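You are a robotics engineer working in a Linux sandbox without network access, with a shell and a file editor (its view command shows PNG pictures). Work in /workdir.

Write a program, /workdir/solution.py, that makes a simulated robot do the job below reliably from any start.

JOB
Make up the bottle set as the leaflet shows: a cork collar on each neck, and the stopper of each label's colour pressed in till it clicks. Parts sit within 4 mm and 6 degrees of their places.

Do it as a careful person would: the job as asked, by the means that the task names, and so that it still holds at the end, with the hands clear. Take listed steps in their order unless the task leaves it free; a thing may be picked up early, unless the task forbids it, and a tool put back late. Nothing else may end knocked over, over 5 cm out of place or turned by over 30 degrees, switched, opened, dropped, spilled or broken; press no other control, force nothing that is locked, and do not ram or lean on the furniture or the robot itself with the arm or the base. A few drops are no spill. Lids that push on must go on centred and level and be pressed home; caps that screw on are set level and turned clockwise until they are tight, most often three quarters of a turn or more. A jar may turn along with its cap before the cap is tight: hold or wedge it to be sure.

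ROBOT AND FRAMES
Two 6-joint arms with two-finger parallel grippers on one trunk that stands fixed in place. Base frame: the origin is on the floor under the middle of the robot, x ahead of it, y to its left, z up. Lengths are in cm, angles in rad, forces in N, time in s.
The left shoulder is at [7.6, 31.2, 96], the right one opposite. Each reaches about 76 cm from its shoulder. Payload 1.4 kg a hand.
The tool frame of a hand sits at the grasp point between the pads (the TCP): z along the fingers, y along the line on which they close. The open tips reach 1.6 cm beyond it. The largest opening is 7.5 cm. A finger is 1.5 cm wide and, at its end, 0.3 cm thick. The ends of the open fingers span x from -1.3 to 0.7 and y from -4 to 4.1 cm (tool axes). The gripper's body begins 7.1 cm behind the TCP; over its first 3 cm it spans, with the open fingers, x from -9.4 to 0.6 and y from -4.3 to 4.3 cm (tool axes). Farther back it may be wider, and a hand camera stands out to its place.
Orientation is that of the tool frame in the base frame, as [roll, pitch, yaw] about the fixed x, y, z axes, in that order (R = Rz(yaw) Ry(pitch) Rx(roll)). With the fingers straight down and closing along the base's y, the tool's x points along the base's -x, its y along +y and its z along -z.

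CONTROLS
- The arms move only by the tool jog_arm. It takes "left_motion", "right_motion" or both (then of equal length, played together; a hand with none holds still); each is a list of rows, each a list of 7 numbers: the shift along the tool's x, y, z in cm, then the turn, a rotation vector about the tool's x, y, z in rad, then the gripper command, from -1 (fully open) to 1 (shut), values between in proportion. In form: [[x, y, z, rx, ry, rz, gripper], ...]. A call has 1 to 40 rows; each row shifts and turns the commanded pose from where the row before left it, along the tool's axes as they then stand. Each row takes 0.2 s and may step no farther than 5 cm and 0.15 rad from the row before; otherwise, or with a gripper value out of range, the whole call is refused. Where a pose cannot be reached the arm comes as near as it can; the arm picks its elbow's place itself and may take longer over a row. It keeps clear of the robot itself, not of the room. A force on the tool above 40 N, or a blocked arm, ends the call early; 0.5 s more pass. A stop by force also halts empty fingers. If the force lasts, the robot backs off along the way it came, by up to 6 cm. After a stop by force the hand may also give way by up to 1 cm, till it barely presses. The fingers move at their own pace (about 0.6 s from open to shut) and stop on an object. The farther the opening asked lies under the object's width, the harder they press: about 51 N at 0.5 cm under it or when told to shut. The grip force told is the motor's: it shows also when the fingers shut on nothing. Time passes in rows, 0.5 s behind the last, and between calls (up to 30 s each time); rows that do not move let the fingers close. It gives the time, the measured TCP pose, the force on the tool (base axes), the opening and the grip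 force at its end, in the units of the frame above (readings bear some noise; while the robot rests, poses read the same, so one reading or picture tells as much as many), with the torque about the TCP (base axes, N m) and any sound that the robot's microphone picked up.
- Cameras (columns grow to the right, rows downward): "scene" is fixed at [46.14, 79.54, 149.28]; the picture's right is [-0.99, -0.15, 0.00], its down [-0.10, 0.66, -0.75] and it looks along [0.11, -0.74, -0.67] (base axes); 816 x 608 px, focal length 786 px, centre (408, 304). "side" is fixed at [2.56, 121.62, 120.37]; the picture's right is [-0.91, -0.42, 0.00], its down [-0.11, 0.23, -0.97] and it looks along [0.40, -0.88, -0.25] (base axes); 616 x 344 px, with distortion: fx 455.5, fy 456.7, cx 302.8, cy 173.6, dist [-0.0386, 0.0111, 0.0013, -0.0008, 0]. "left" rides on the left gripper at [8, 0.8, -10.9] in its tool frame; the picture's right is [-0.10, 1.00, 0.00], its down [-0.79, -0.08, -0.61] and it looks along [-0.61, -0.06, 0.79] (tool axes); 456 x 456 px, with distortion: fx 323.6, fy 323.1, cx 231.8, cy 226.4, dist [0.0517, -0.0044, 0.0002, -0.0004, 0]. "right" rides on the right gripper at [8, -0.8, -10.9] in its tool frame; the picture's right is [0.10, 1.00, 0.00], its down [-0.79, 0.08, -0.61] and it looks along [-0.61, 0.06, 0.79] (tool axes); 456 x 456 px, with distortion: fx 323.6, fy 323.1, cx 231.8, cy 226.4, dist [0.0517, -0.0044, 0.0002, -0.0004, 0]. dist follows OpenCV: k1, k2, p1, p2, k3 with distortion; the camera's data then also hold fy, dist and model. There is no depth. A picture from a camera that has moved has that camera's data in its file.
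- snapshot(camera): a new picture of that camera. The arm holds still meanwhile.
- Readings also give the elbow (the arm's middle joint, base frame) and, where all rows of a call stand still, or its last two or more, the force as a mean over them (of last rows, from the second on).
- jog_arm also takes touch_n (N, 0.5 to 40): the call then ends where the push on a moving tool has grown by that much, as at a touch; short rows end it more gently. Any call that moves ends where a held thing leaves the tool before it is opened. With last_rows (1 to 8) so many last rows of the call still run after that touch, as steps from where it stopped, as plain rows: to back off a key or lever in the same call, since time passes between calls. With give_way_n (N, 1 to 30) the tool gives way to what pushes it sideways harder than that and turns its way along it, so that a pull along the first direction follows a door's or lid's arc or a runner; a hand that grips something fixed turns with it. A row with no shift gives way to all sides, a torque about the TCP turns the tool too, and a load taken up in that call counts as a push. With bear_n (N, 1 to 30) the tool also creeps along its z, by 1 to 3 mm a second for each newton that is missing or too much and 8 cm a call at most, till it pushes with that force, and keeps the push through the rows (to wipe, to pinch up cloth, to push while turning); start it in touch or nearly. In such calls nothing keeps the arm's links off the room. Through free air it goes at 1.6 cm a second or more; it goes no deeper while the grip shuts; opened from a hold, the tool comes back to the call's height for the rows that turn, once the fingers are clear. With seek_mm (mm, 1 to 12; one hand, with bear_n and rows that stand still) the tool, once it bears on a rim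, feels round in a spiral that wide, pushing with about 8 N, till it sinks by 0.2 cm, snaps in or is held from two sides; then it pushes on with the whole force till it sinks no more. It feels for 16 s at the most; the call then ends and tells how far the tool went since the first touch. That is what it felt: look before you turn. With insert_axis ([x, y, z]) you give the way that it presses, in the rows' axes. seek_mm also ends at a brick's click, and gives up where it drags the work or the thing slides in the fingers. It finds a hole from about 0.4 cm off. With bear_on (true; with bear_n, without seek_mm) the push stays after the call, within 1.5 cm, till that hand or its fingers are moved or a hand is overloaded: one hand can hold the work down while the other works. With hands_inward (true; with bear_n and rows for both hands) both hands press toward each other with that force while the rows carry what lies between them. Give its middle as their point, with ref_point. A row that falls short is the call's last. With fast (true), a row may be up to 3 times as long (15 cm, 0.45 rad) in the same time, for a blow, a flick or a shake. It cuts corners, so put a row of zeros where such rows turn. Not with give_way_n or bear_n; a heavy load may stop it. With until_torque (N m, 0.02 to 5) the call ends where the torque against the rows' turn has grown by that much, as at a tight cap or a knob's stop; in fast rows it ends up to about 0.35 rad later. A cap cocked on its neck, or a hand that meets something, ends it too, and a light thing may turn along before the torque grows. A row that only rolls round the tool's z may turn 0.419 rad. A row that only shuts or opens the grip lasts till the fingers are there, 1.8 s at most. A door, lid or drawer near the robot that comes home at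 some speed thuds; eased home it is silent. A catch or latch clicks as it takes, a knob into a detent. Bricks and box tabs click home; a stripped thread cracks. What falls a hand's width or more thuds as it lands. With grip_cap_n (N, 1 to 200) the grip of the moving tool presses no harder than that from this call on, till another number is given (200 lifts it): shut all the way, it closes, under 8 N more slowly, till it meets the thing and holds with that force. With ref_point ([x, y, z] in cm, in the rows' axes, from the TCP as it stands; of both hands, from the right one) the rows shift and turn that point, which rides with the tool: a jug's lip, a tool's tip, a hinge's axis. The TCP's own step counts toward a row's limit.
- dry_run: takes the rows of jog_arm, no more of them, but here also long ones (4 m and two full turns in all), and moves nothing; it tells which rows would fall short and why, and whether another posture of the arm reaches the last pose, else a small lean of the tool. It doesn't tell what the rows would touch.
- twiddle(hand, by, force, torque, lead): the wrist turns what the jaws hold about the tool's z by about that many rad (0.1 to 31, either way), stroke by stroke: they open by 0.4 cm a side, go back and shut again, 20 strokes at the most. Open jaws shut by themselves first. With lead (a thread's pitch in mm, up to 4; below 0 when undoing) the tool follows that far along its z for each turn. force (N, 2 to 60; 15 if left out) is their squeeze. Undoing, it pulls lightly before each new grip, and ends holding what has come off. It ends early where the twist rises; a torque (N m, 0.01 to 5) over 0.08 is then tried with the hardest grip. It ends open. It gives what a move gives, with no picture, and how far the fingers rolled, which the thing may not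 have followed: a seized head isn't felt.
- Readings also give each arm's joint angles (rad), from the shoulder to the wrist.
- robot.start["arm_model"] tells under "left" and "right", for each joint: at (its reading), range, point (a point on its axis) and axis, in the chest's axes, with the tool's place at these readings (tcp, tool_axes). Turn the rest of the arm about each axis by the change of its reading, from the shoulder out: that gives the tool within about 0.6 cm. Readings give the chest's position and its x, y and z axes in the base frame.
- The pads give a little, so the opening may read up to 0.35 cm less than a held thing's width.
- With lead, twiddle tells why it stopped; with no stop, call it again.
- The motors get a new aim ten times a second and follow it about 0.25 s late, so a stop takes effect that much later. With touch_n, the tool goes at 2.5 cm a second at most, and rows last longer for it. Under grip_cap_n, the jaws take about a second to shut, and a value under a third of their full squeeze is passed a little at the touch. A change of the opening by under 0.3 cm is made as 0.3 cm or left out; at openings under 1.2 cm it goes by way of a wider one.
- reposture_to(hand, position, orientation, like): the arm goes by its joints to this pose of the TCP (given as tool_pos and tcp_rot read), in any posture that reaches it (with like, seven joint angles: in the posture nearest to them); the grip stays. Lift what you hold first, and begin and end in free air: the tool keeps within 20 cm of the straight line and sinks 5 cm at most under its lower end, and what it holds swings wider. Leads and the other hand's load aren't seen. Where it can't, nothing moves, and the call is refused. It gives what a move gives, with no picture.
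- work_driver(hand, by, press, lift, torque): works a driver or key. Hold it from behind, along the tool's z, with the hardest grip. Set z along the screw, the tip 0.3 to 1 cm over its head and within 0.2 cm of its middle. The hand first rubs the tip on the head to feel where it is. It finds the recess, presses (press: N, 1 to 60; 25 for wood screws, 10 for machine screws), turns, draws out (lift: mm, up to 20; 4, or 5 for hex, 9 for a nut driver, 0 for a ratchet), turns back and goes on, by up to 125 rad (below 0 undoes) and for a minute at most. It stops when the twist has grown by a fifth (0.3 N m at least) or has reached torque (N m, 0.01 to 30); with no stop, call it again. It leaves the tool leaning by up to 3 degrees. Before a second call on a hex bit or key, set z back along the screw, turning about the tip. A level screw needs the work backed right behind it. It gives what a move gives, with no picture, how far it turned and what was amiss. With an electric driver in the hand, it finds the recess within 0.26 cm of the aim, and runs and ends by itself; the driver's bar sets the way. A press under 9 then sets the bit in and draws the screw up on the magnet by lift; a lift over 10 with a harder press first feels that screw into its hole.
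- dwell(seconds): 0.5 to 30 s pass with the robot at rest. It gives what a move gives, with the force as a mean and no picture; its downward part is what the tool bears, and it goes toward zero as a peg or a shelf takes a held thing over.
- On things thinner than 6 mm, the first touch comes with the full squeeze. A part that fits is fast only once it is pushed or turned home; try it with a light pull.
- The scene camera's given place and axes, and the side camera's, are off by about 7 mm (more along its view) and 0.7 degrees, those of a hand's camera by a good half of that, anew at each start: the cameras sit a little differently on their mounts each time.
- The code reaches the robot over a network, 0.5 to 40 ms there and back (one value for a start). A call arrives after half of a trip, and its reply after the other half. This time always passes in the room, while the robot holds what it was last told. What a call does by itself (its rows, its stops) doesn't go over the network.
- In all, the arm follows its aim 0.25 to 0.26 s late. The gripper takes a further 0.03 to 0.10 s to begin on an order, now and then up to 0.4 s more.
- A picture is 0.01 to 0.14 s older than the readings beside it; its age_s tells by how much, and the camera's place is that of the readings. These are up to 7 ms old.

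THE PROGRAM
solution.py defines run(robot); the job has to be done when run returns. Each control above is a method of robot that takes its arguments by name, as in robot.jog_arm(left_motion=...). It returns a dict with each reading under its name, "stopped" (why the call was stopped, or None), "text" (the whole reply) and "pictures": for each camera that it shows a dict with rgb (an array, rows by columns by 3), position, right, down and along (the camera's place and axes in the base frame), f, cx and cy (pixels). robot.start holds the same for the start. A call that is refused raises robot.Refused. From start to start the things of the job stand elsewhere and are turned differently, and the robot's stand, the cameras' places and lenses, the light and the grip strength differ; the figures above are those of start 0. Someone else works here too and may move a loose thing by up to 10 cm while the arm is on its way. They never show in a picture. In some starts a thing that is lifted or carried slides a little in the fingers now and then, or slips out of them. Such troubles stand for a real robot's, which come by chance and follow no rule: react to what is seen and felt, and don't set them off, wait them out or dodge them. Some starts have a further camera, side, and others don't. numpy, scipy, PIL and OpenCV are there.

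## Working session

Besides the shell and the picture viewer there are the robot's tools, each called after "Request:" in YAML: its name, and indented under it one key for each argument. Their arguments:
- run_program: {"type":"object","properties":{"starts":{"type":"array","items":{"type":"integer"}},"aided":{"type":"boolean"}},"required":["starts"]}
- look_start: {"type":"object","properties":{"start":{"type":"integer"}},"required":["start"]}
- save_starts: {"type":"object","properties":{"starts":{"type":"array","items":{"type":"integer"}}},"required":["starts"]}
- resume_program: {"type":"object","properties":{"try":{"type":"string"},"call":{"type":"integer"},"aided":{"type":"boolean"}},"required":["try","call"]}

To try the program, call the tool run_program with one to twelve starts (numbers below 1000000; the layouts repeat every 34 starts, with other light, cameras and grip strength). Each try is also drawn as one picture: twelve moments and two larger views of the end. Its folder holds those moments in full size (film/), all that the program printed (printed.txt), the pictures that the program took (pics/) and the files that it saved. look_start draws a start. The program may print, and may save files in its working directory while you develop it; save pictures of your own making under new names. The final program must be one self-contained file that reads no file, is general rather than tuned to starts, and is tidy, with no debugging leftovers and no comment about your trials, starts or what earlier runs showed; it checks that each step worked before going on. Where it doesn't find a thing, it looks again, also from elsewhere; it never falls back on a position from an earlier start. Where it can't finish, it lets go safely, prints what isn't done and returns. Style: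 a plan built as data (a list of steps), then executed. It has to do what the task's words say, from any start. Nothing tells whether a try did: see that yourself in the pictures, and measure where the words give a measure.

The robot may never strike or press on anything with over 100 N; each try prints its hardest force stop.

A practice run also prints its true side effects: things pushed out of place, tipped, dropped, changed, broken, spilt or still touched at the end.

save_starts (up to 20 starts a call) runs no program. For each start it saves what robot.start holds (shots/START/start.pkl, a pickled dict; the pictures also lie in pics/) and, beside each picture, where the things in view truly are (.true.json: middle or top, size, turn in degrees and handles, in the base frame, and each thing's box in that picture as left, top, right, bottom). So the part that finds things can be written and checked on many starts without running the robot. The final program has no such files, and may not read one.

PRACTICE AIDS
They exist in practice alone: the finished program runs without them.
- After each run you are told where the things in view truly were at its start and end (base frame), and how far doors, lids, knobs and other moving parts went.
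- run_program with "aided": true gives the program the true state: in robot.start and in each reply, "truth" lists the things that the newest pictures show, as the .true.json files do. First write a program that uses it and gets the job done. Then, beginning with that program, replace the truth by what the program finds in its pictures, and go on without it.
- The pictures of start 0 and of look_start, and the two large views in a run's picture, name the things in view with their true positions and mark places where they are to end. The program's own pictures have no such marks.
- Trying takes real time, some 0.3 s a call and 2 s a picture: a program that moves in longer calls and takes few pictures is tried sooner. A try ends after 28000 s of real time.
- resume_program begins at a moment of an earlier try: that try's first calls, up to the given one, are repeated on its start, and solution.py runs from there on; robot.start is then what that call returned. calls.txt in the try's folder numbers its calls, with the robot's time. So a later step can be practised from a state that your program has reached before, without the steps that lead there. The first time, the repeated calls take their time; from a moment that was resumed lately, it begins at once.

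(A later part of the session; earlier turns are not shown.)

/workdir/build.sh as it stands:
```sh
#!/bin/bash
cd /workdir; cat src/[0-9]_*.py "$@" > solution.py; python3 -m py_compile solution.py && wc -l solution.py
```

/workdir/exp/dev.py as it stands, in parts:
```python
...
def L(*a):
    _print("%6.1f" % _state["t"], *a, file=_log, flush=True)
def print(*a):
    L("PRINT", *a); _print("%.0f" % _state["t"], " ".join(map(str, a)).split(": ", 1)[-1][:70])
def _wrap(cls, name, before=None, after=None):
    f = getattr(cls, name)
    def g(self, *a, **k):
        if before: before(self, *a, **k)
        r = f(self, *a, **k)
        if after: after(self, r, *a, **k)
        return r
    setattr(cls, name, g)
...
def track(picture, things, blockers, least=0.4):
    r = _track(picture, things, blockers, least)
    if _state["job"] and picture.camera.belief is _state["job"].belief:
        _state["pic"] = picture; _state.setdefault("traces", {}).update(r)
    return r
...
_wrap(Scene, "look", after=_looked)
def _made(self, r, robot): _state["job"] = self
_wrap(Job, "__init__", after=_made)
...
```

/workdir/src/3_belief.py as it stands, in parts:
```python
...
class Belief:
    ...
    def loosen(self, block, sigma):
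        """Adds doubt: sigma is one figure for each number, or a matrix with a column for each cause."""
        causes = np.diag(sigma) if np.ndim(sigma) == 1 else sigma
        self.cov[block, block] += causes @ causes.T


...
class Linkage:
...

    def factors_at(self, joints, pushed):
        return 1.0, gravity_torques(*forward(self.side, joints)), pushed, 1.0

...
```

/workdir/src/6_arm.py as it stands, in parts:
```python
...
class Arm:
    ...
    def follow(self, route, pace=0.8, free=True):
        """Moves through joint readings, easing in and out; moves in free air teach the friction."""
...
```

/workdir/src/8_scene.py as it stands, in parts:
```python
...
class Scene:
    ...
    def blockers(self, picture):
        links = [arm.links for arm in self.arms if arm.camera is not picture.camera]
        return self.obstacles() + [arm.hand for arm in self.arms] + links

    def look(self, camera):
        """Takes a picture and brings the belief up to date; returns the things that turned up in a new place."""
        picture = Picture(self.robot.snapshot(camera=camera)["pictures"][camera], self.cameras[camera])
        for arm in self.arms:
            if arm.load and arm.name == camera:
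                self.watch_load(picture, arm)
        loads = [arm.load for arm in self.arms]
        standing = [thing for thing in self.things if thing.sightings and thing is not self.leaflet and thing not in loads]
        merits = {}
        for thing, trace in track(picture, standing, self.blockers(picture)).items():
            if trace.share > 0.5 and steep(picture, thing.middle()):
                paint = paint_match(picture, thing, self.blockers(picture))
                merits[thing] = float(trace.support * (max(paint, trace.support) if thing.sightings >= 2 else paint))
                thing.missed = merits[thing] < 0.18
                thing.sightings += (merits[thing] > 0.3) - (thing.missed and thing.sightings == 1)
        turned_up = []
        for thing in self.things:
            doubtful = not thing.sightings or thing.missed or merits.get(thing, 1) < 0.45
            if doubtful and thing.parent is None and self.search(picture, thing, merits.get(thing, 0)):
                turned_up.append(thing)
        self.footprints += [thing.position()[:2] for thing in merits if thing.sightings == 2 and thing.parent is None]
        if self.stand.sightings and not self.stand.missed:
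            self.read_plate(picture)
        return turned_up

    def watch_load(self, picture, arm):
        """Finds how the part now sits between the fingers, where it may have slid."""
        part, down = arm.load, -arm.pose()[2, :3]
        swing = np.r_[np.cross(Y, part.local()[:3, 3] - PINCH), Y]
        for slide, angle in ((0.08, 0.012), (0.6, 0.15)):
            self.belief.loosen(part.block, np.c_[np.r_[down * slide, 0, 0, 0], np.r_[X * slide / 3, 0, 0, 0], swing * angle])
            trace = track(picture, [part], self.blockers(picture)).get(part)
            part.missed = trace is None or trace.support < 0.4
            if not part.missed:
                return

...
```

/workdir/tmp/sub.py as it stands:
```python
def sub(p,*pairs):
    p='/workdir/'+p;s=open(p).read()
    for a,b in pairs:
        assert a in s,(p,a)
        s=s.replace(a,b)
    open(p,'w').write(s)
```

View /workdir/tmp/a.png

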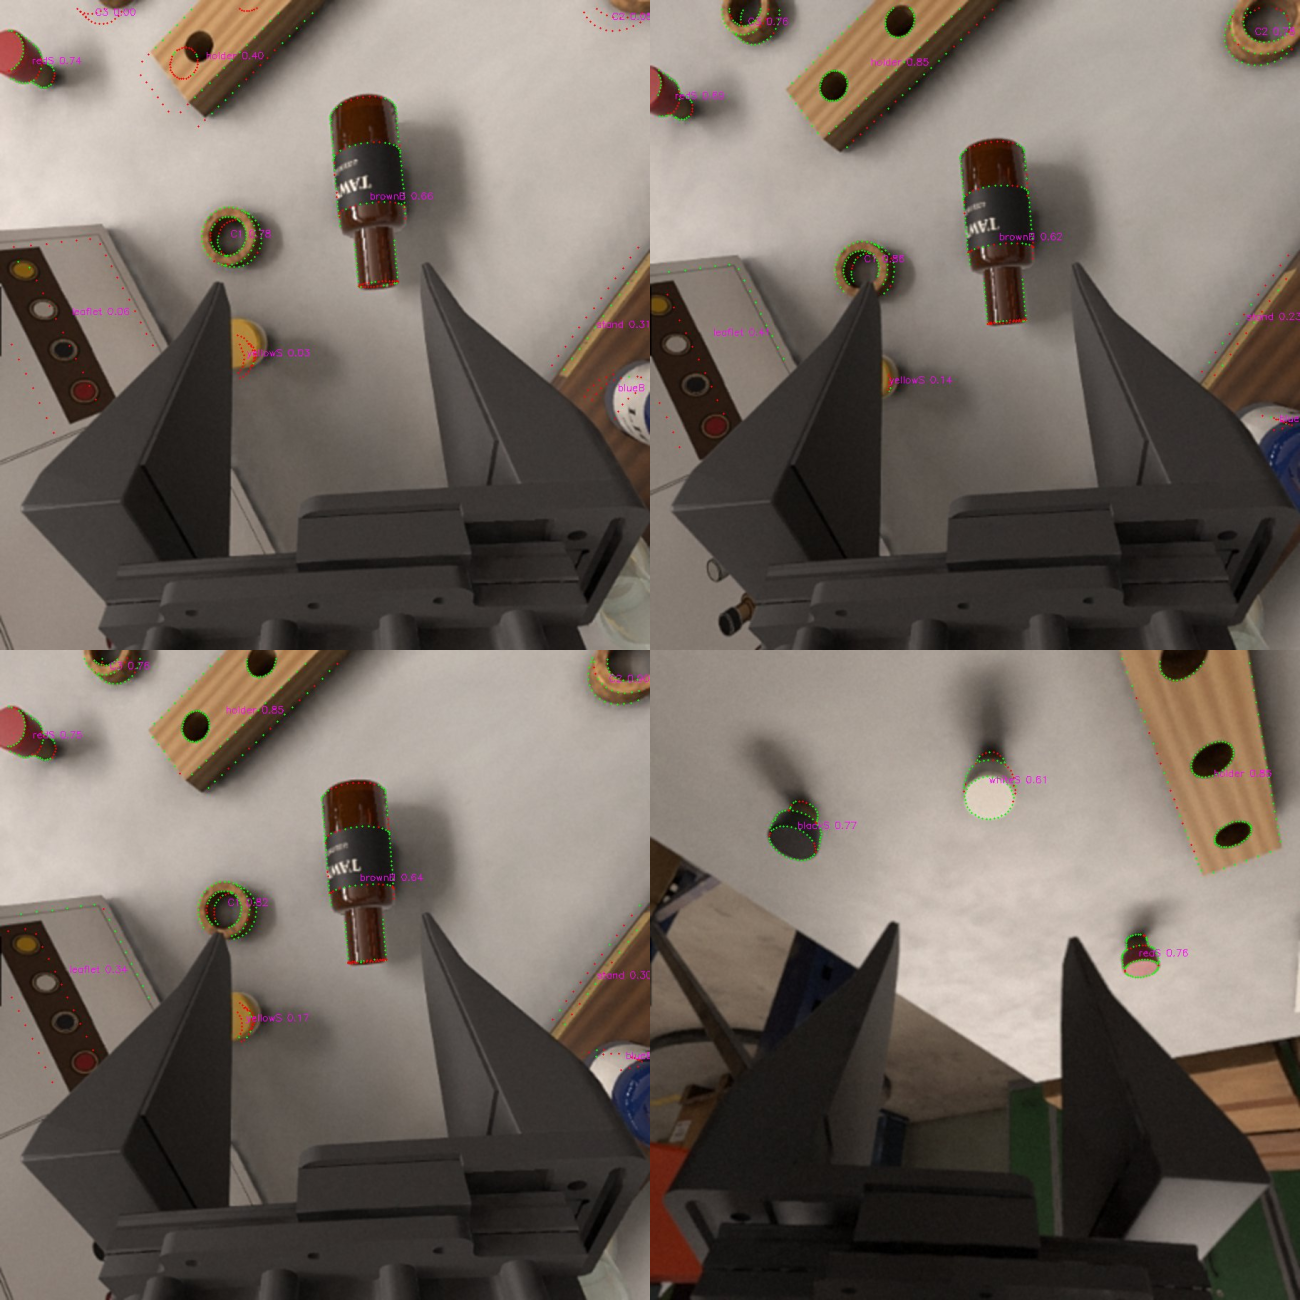

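```bash
cd /workdir && cat src/4_tracking.py src/5_finding.py
```

```text
# ------------------------------------------------------------------ pictures

PAINTS = {  # ranges of log(red / green), log(blue / green) and log(brightness), all against the table's colour
    "red": ((0.3, 1.6), (-0.15, 0.15), (-1.6, 0.2)),
    "black": ((-0.03, 0.1), (-0.1, 0.05), (-2.3, -0.9)),
    "white": ((-0.05, 0.06), (-0.08, 0.05), (-0.7, 0.6)),
    "yellow": ((0.05, 0.3), (-2.2, -0.6), (-1.3, 0.3)),
    "green": ((-0.7, -0.1), (-0.7, -0.08), (-1.7, -0.7)),
    "brown": ((0.16, 0.7), (-0.7, -0.06), (-1.8, -0.9)),
    "blue": ((-0.35, 0.02), (0.2, 1.0), (-1.7, -0.6)),
    "clear": ((-0.1, 0.02), (-0.1, 0.02), (-0.9, 0.1)),
    "cork": ((0.12, 0.33), (-0.46, -0.16), (-1.7, -0.1)),
    "dark wood": ((0.08, 0.32), (-0.3, -0.05), (-1.0, -0.3)),
    "pale wood": ((0.1, 0.25), (-0.38, -0.12), (-0.35, 0.05)),
    "hollow": ((0.15, 0.45), (-0.5, -0.08), (-2.8, -1.0)),
    "ink": ((0.08, 0.45), (-0.45, -0.04), (-2.4, -0.7)),
    "table": ((-0.04, 0.06), (-0.07, 0.05), (-0.9, 0.4)),
    "brass": ((0.1, 0.22), (-0.8, -0.36), (-1.2, 0.1)),
}
WORK_AREA = ((12.0, 84.0), (-70.0, 70.0))


def table_grid(spacing):
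    xs, ys = np.meshgrid(*(np.arange(low, high, spacing) for low, high in WORK_AREA))
    return np.c_[xs.ravel(), ys.ravel(), np.full(xs.size, TABLE_HEIGHT)]


class Picture:
    """One picture, with the lens that took it and the uncertain frame of its camera."""

    def __init__(self, data, camera):
        self.camera, self.rgb = camera, np.asarray(data["rgb"])
        self.size = np.array(self.rgb.shape[1::-1])
        self.focal = np.array([data["f"], data.get("fy", data["f"])])
        self.centre = np.array([data["cx"], data["cy"]]) - 0.5
        self.distortion = data.get("dist", (0.0, 0.0))[:2]
        self.smooth = cv2.GaussianBlur(self.rgb.astype(np.float32), (0, 0), 0.6)
        self.ridges, self.tints, self.likenesses = None, None, {}

    def pixels(self, local):
        """Projects points that are given in the camera's frame."""
        flat = local[..., :2] / np.maximum(local[..., 2:], 0.5)
        square = np.minimum((flat ** 2).sum(-1, keepdims=True), 2)
        return flat * (1 + square * (self.distortion[0] + square * self.distortion[1])) * self.focal + self.centre

    def project(self, points):
        return self.pixels(carry(inverse(self.camera.pose()), points))

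    def slopes(self, points):
        """Pixels of the points, and how they change as the points shift."""
        pixels = self.project(points + np.vstack([np.zeros(3), 1e-3 * np.eye(3)])[:, None])
        return pixels[0], np.moveaxis(pixels[1:] - pixels[0], 0, -1) / 1e-3

    def covers(self, points, border=5):
        local = carry(inverse(self.camera.pose()), points)
        pixels = self.pixels(local)
        return (local[..., 2] > 3) & ((pixels > border) & (pixels < self.size - 1 - border)).all(-1)

    def sample(self, pixels, image=None, method=cv2.INTER_LINEAR):
        image = self.smooth if image is None else image
        flat = pixels.reshape(-1, 2).astype(np.float32)
        grid = np.resize(flat, (len(flat) // 4096 + 1, min(len(flat), 4096), 2))
        values = cv2.remap(image, grid, None, method, borderMode=cv2.BORDER_REPLICATE)
        return values.reshape(-1, *image.shape[2:])[:len(flat)].reshape(*pixels.shape[:-1], *image.shape[2:])

    def likeness(self, paint, points):
        """How like a paint the picture is where the points lie, from 0 to 1."""
        if self.tints is None:
            grid = table_grid(1.0)
            colours = np.vstack([self.sample(self.project(grid))[self.covers(grid)], self.smooth[::40, ::40].reshape(-1, 3)])
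            colours = colours[np.argsort(np.ptp(np.log(colours + 4), axis=1).clip(0.45), kind="stable")[:len(colours) * 2 // 3]]
            shades = self.smooth / np.median(colours[colours.sum(1) >= np.median(colours.sum(1))], 0).clip(1) + 0.05
            self.tints = np.log(np.dstack([shades[..., 0] / shades[..., 1], shades[..., 2] / shades[..., 1], shades.mean(2)]))
        if paint not in self.likenesses:
            low, high = np.transpose(PAINTS[paint])
            beyond = (self.tints - self.tints.clip(low, high)) / (0.05, 0.06, 0.2)
            self.likenesses[paint] = np.exp(-0.5 * (beyond ** 2).sum(2)).astype(np.float32)
        return self.sample(self.project(points), self.likenesses[paint])

    def nearest_edges(self, pixels, along, radius):
        """Offset and contrast of the likeliest edge across each piece of outline."""
        steps = np.arange(-radius - 1, radius + 1.01, 0.5)
        across = pixels[:, None] + (along[:, ::-1] * (-1, 1))[:, None] * steps[:, None]
        strips = [self.sample(across + k * along[:, None], method=cv2.INTER_CUBIC) for k in (-1.2, 0, 1.2)]
        profile = sum(strips) / 3
        slope = length(profile[:, 2:] - profile[:, :-2])
        skewed = length(strips[2] - strips[0])[:, 1:-1] / 2.4
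        contrast = np.maximum(slope - 1.5 * skewed, 0) / (profile[:, 1:-1].mean(2) + 25)
        peaks = (slope[:, 1:-1] >= slope[:, 2:]) & (slope[:, 1:-1] > slope[:, :-2])
        merit = peaks * np.sqrt(contrast[:, 1:-1]) * np.exp(-0.5 * (steps[2:-2] / (0.7 * radius)) ** 2)
        rows, best = np.arange(len(pixels)), merit.argmax(1) + 1
        before, peak, after = (slope[rows, best + k] for k in (-1, 0, 1))
        seen = merit.max(1) > 0
        offset = steps[best + 1] + 0.25 * (before - after) / np.minimum(before - 2 * peak + after, -1e-6)
        return np.where(seen, offset, 0), contrast[rows, best] * seen

    def edge_scores(self, pixels, along):
        """How well an edge of the right direction runs within a pixel or two of each place."""
        if self.ridges is None:
            tone = np.log(self.smooth + 25)
            dx, dy = cv2.Sobel(tone, cv2.CV_32F, 1, 0) / 8, cv2.Sobel(tone, cv2.CV_32F, 0, 1) / 8
            xx, xy, yy = (cv2.GaussianBlur((a * b).sum(2), (0, 0), 0.8) for a, b in ((dx, dx), (dx, dy), (dy, dy)))
            angles = (np.arange(8) * np.pi / 8).astype(np.float32)
            slopes = [np.sqrt(np.abs(xx * s * s - 2 * xy * s * c + yy * c * c)) for s, c in zip(np.sin(angles), np.cos(angles))]
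            self.ridges = np.zeros((8, *xx.shape), np.float32)
            for k in range(8):
                edge = np.maximum(slopes[k] - 1.5 * slopes[k - 4], 0)
                edge /= edge + 0.06
                self.ridges[k] = cv2.GaussianBlur(cv2.dilate(edge, np.ones((3, 3))), (0, 0), 1.0) - cv2.blur(edge, (21, 21))
        direction = np.rint(np.arctan2(along[..., 1], along[..., 0]) * 8 / np.pi).astype(int) % 8
        spot = np.rint(pixels).astype(int).clip(0, self.size - 1)
        return self.ridges[direction, spot[..., 1], spot[..., 0]]


def hidden(points, eye, blockers, owner=None):
    """Which points lie behind a blocker as seen from the eye."""
    covered = np.zeros(len(points), bool)
    for blocker in blockers:
        back = inverse(blocker.pose())
        covered |= blocker.shape.hides(carry(back, points), carry(back, eye), 0.0 if blocker is owner else 0.2)
    return covered


class Trace:
    """The part of a thing's outline that a picture should show, and how it lies to the picture's edges."""

    def __init__(self, picture, thing, blockers):
        self.picture, self.thing = picture, thing
        place, eye = thing.pose(), picture.camera.position()
        own_eye = carry(inverse(place), eye)
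        points, steps = thing.shape.outline(own_eye)
        facing = ~thing.shape.hides(points, own_eye) if thing in blockers else np.ones(len(points), bool)
        shown = facing & picture.covers(carry(place, points))
        if shown.any():
            shown[shown] = ~hidden(carry(place, points[shown]), eye, [b for b in blockers if b is not thing])
        self.points, self.steps, self.share = points[shown], steps[shown], shown.sum() / facing.sum()
        self.support = 0.0

    def aim(self):
        """Projects the outline as now believed; the slopes are for a motion of the thing against the camera."""
        place = self.thing.pose()
        arms = self.points @ place[:3, :3].T
        self.pixels, slopes = self.picture.slopes(arms + place[:3, 3])
        along = np.einsum("nij,nj->ni", slopes, self.steps @ place[:3, :3].T)
        self.along, self.weights = unit(along), np.minimum(length(along) / 4, 1)
        self.slopes = np.concatenate([slopes, np.cross(arms[:, None], slopes)], 2)
        self.motions = twists_at(place[:3, 3], self.thing.motions() - self.picture.camera.motions())

    def measure(self, radius):
        self.aim()
        self.offsets, contrast = self.picture.nearest_edges(self.pixels, self.along, radius)
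        self.sharpness = np.clip(contrast / 0.08, 0, 1) ** 2
        self.across = np.einsum("ni,nij->nj", self.along[:, ::-1] * (-1, 1), self.slopes)
        agreement = self.sharpness / (1 + (self.offsets / 0.9) ** 4)
        self.support = agreement @ self.weights / (self.weights.sum() + 2)
        return self.support


def fit(belief, traces, prior, radii):
    """Moves the mean till the outlines lie on the edges; returns the drop in covariance and the strain on the prior."""
    depths = [0.004 * np.r_[trace.thing.middle() - trace.picture.camera.position(), 0, 0, 0] for trace in traces]
    scatter = block_diag(*(np.diag(np.square([0.015] * 3 + [0.002] * 3)) + np.outer(depth, depth) for depth in depths))
    for radius in radii:
        for trace in traces:
            trace.measure(radius)
        motions = np.vstack([trace.motions for trace in traces])
        cross = belief.cov @ motions.T
        spread, start = motions @ cross + scatter, motions @ (prior - belief.mean)
        moves = np.zeros(len(start))
        for _ in range(5):
            blocks, pulls = [], []
            for trace, move in zip(traces, moves.reshape(-1, 6)):
                misfit = (trace.offsets - trace.across @ move) / (0.3 * radius)
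                weighted = trace.across.T * (trace.weights * trace.sharpness / (1 + misfit ** 2) / (0.3 * radius) ** 2)
                blocks.append(weighted @ trace.across)
                pulls.append(weighted @ trace.offsets)
            information = block_diag(*blocks)
            blend = np.linalg.inv(np.eye(len(start)) + information @ spread)
            pull = blend @ (np.concatenate(pulls) - information @ start)
            moves = start + spread @ pull
        belief.mean = prior + cross @ pull
    drop = cross @ blend @ information @ cross.T
    return (drop + drop.T) / 2, pull @ spread @ pull


def likely_means(belief, traces, count=3):
    """Tries the belief's widest doubts on a grid; returns the means that put the outlines best on edges."""
    for trace in traces:
        trace.aim()
    values, vectors = np.linalg.eigh(belief.cov)
    root = vectors * np.sqrt(values.clip(0))
    pick = slice(None, None, 1 + sum(len(trace.points) for trace in traces) // 250)
    slopes = np.vstack([trace.slopes[pick] @ (trace.motions @ root) for trace in traces])
    pixels, along, weights = (np.concatenate([getattr(trace, name)[pick] for trace in traces])
                              for name in ("pixels", "along", "weights"))
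    flat = slopes.reshape(-1, len(root))
    values, vectors = np.linalg.eigh(flat.T @ flat / len(pixels))
    widths, modes = np.sqrt(values[:-4:-1].clip(1e-6)), vectors[:, :-4:-1]
    reach = np.minimum(3 * widths / 2.5, 24).astype(int)
    axes = [np.linspace(-3, 3, 2 * steps + 1) * (steps > 0) for steps in reach]
    grid = np.stack(np.meshgrid(*axes), -1).reshape(-1, 3)
    grid = grid[length(grid) <= 3.05]
    flow = (slopes @ modes).astype(np.float32)
    scores = np.concatenate([traces[0].picture.edge_scores(pixels + np.einsum("gk,nik->gni", part, flow), along) @ weights
                             for part in np.array_split(grid, 1 + len(grid) // 4000)])
    scores = scores / weights.sum() - 0.003 * length(grid) ** 2
    means = []
    while len(means) < count and np.isfinite(scores.max()):
        best = grid[scores.argmax()]
        means.append(belief.mean + root @ modes @ best)
        scores[length((grid - best) * widths) < 6] = -np.inf
    return means


def track(picture, things, blockers, least=0.4):
    """Updates the belief with the things that the picture bears out; returns the traces of all in view."""
    belief = picture.camera.belief

    def traces_of(chosen):
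        return [trace for trace in (Trace(picture, thing, blockers) for thing in chosen) if len(trace.points) >= 12]

    prior, traces = belief.mean.copy(), traces_of(things)
    best, best_merit = prior, -np.inf
    for mean in likely_means(belief, traces) if traces else []:
        belief.mean = mean
        traces = traces_of(things)
        if traces:
            strain = fit(belief, traces, prior, (5, 3, 2))[1]
            merit = sum((trace.measure(2) - 0.2) * trace.weights.sum() for trace in traces) - 0.2 * strain
            if merit > best_merit:
                best, best_merit = belief.mean, merit
    belief.mean = best
    traces = traces_of(things)
    borne_out = [trace for trace in traces if trace.measure(2) > least]
    if borne_out:
        belief.cov = belief.cov - fit(belief, borne_out, prior, (2, 2))[0]
    else:
        belief.mean = prior
    for trace in traces:
        trace.measure(2)
    return {trace.thing: trace for trace in traces}


# ------------------------------------------------------------------ finding

def facing(places, eye):
    """Spins poses of a round part about its axis till their x axis faces the eye."""
    axes, toward = places[:, :3, 2], eye - places[:, :3, 3]
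    fronts = unit(toward - axes * (toward * axes).sum(1, keepdims=True))
    spun = places.copy()
    spun[:, :3, 0], spun[:, :3, 1] = fronts, np.cross(axes, fronts)
    return spun


def spread_over(places, points):
    """The points as each of many poses carries them."""
    return points @ places[:, :3, :3].transpose(0, 2, 1) + places[:, None, :3, 3]


def paint_match(picture, thing, blockers):
    """How well the patches that the picture should show of a thing have their colours, and no rival's."""
    eye = picture.camera.position()
    place = facing(thing.pose()[None], eye)[0] if thing.shape.walls else thing.pose()
    matches = []
    for patch, *paints in zip(thing.shape.patches, thing.paints, *thing.rivals):
        points = carry(place, patch)
        shown = picture.covers(points) & ~hidden(points, eye, blockers, thing)
        if shown.mean() > 0.3:
            matches.append([picture.likeness(paint, points[shown]).mean() for paint in paints])
    if not matches:
        return 0.3
    own, *rivals = np.prod(matches, 0) ** (1 / len(matches))
    return own * (0.3 if max(rivals, default=0) > own + 0.05 else 1)


def steep(picture, points):
    """Whether the camera looks down on the points steeply enough to tell small things apart."""
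    return unit(picture.camera.position() - points)[..., 2] > 0.42


def table_share(picture, centre, radius, blockers):
    """How much of a ring on the table looks like table, of the part in view; None if too little is."""
    points = ring(radius, TABLE_HEIGHT, count=24)[0] + (centre[0], centre[1], 0)
    shown = picture.covers(points) & ~hidden(points, picture.camera.position(), blockers)
    return picture.likeness("table", points[shown]).mean() if shown.sum() >= 6 else None


def rough_merits(picture, thing, places):
    """A quick rating of many poses of about the same tilt, by colours and edges."""
    eye, shape = picture.camera.position(), thing.shape
    places = facing(places, eye) if shape.walls else places
    own_eye, colours = carry(inverse(places[len(places) // 2]), eye), np.ones(len(places))
    for patch, paint in zip(shape.patches, thing.paints):
        colours *= (0.1 + 0.9 * picture.likeness(paint, spread_over(places, patch)).mean(1)) ** (1 / len(thing.paints))
    likely = np.flatnonzero(colours > max(0.25, 0.6 * colours.max()))
    merits = np.zeros(len(places))
    points, steps = shape.outline(own_eye)
    shown = np.flatnonzero(~shape.hides(points, own_eye))
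    shown = shown[::1 + len(shown) // 48]
    for some in np.array_split(likely, 1 + len(likely) // 5000) if len(likely) else []:
        starts = spread_over(places[some], points[shown])
        pixels = picture.project(starts)
        along = picture.project(spread_over(places[some], (points + 0.1 * steps)[shown])) - pixels
        inside = ((pixels > 0) & (pixels < picture.size)).all(-1)
        merits[some] = colours[some] * (0.15 + (picture.edge_scores(pixels, along) * inside).mean(1))
    return merits


def resting_places(picture, thing, tilt, blockers, reach):
    """Batches of the poses in view in which a thing could rest, within reach of where it was last."""
    shape, eye = thing.shape, picture.camera.position()
    if shape is LEAFLET:
        spacing, headings = 0.8, np.radians(np.arange(-111, -68, 3))
    elif not shape.walls:
        spacing, headings = 1.0, np.radians(np.arange(0, 180, 5))
    else:
        spacing, headings = 0.4, np.radians(np.arange(0, 360, 15)) if 0 < tilt < np.pi else [0.0]
    grid = table_grid(spacing)
    grid = grid[length(grid[:, :2] - thing.position()[:2]) < reach]
    for blocker in blockers:
        if blocker.shape in (STAND, HOLDER) and shape.walls and thing.missed:
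            grid[blocker.shape.distance(carry(inverse(blocker.pose()), grid + Z)) < 0, 2] += blocker.shape.height
    middles = grid + Z * (carry(shape.resting(tilt, 0), Z * shape.height / 2)[2] - TABLE_HEIGHT)
    seen = picture.covers(middles, 0)
    if shape.walls:
        seen[seen] = steep(picture, middles[seen]) & ~hidden(middles[seen] + Z * 0.5, eye, blockers)
    for heading in headings if seen.any() else []:
        places = np.tile(shape.resting(tilt, heading), (seen.sum(), 1, 1))
        places[:, :3, 3] += grid[seen] - Z * TABLE_HEIGHT
        yield places


def slack(shape, place, shift, turning):
    """Doubts of a resting pose: along the table, and about the vertical where that shows."""
    return shift, shift, 0.0, 0.0, 0.0, 0.0 if shape.walls and abs(place[2, 2]) > 0.9 else turning


def clashes(thing, other, eye):
    """Whether a thing would stand in another, or be one with a thing of its kind as the eye sees them."""
    lines_of_sight = unit(np.array([thing.middle(), other.middle()]) - eye) * length(thing.middle() - eye)
    return (other.shape.distance(carry(inverse(other.pose()), thing.middle())) < 0.4
            or (other.shape is thing.shape and length(lines_of_sight[0] - lines_of_sight[1]) < thing.shape.radius))


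def examine(picture, thing, place, blockers):
    """Fits a thing to the picture from a rough pose, leaving the belief alone; returns a merit and the fitted pose."""
    scratch, shape = Belief(), thing.shape
    view, trial = copy.copy(picture), Thing(scratch, shape, paints=thing.paints)
    view.camera, trial.rivals = Frame(scratch, None, picture.camera.pose()), thing.rivals
    if shape is STAND and place[:3, 0] @ thing.pose()[:3, 0] < 0:
        place = place @ HALF_TURN
    trial.attach(None, place, slack(shape, place, *((0.5, 0.12) if shape.walls else (1.0, 0.05))))
    others, shown = [blocker for blocker in blockers if not blocker.rides(thing)], [trial]
    for rider in (blocker for blocker in blockers if blocker.rides(thing)):
        shown.append(Thing(scratch, rider.shape))
        shown[-1].attach(trial, inverse(thing.pose()) @ rider.pose(), np.zeros(6))
    trace = track(view, [trial], others + shown, least=0.2).get(trial)
    if trace is None or any(clashes(trial, other, view.camera.position()) for other in others):
        return 0.0, place
    merit = trace.support * paint_match(view, trial, others + shown) * min(1, trace.share / (0.8 if shape.walls else 0.55))
    around = table_share(view, trial.middle(), shape.radius + 1.5, others + shown) if shape.walls else None
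    return merit * (1 if around is None else min(1, around / 0.6)), trial.pose()


def find(picture, thing, blockers, tilts, reach):
    """The merit and pose of the best match for a thing in a picture."""
    found = []
    for tilt in tilts:
        merits, places = [np.zeros(0)], [np.zeros((0, 4, 4))]
        for batch in resting_places(picture, thing, tilt, blockers, reach):
            rated = rough_merits(picture, thing, batch)
            best = np.argsort(-rated)[:300]
            merits.append(rated[best])
            places.append(batch[best])
        merits, places = np.concatenate(merits), np.concatenate(places)
        marks = spread_over(places, np.array([[0, 0, 0], Z * thing.shape.height]))
        for _ in range(4):
            if merits.max(initial=0) > 0.1:
                best = merits.argmax()
                found.append(examine(picture, thing, places[best], blockers))
                merits[length(marks - marks[best]).max(1) < 1.5] = 0
        if any(merit > 0.7 for merit, _ in found):
            break
    return max(found, key=lambda match: match[0], default=(0.0, None))
```

```bash
cd /workdir && python3 - <<'EOF'
import sys; sys.path.insert(0,'tmp')
from sub import sub
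sub('src/8_scene.py',
('''        for thing, trace in track(picture, standing, self.blockers(picture)).items():
''','''        for thing, trace in self.follow(picture, standing).items():
'''),
('''    def watch_load(self''','''    def follow(self, picture, things):
        """Tracks the things; where most of them are off together, the arm that bears the camera is doubted instead."""
        belief, linkage = self.belief, picture.camera.parent

        def outcome():
            traces = track(picture, things, self.blockers(picture))
            verdicts = [trace.support > 0.45 for trace in traces.values() if trace.share > 0.3]
            return sum(verdicts), len(verdicts), traces, (belief.mean, belief.cov)

        prior = belief.mean.copy(), belief.cov.copy()
        borne_out, in_view, traces, state = outcome()
        if linkage and in_view >= 2 and borne_out <= in_view / 3:
            belief.mean, belief.cov = prior
            linkage.doubt()
            second = outcome()
            if second[0] >= borne_out + 2:
                return second[2]
            belief.mean, belief.cov = state
        return traces

    def watch_load(self'''))
sub('src/3_belief.py',
('''    def factors_at(self''','''    def doubt(self):
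        """Takes back some of what has been learned about the joints."""
        self.belief.loosen(self.terms[0], (0.005, 0.005, 0.005, 0.012, 0.015, 0.02))
        self.belief.loosen(self.terms[1], (0, 0, 0, 0.003, 0.01, 0.02))

    def factors_at(self'''))
sub('exp/dev.py',('def _made(self','_wrap(Linkage, "doubt", before=lambda self: L("DOUBT", self.side, self.joints))\ndef _made(self'))
EOF
./build.sh exp/dev.py
cat > tmp/sum.py <<'EOF'
import sys,glob,re
for d in sorted(glob.glob('/workdir/runs/%s_start*'%sys.argv[1]), key=lambda s:int(s.split('start')[-1])):
    try: L=open(d+'/log.txt').read().splitlines()
    except Exception: continue
    n=lambda k:sum(k in l for l in L)
    print(d.split('/')[-1], 'visits',n('VISIT'),'sinks',n(' sink '),'doubt',n('DOUBT'),'looks',n(' look '),'end',L[-1][:6] if 'END' not in ''.join(L[-4:]) else [l for l in L if 'END' in l][0][:6])
    for l in L:
        if 'PRINT' in l: print('    ',l.replace('PRINT','')[:130])
EOF
```

```text
1886 solution.py
```

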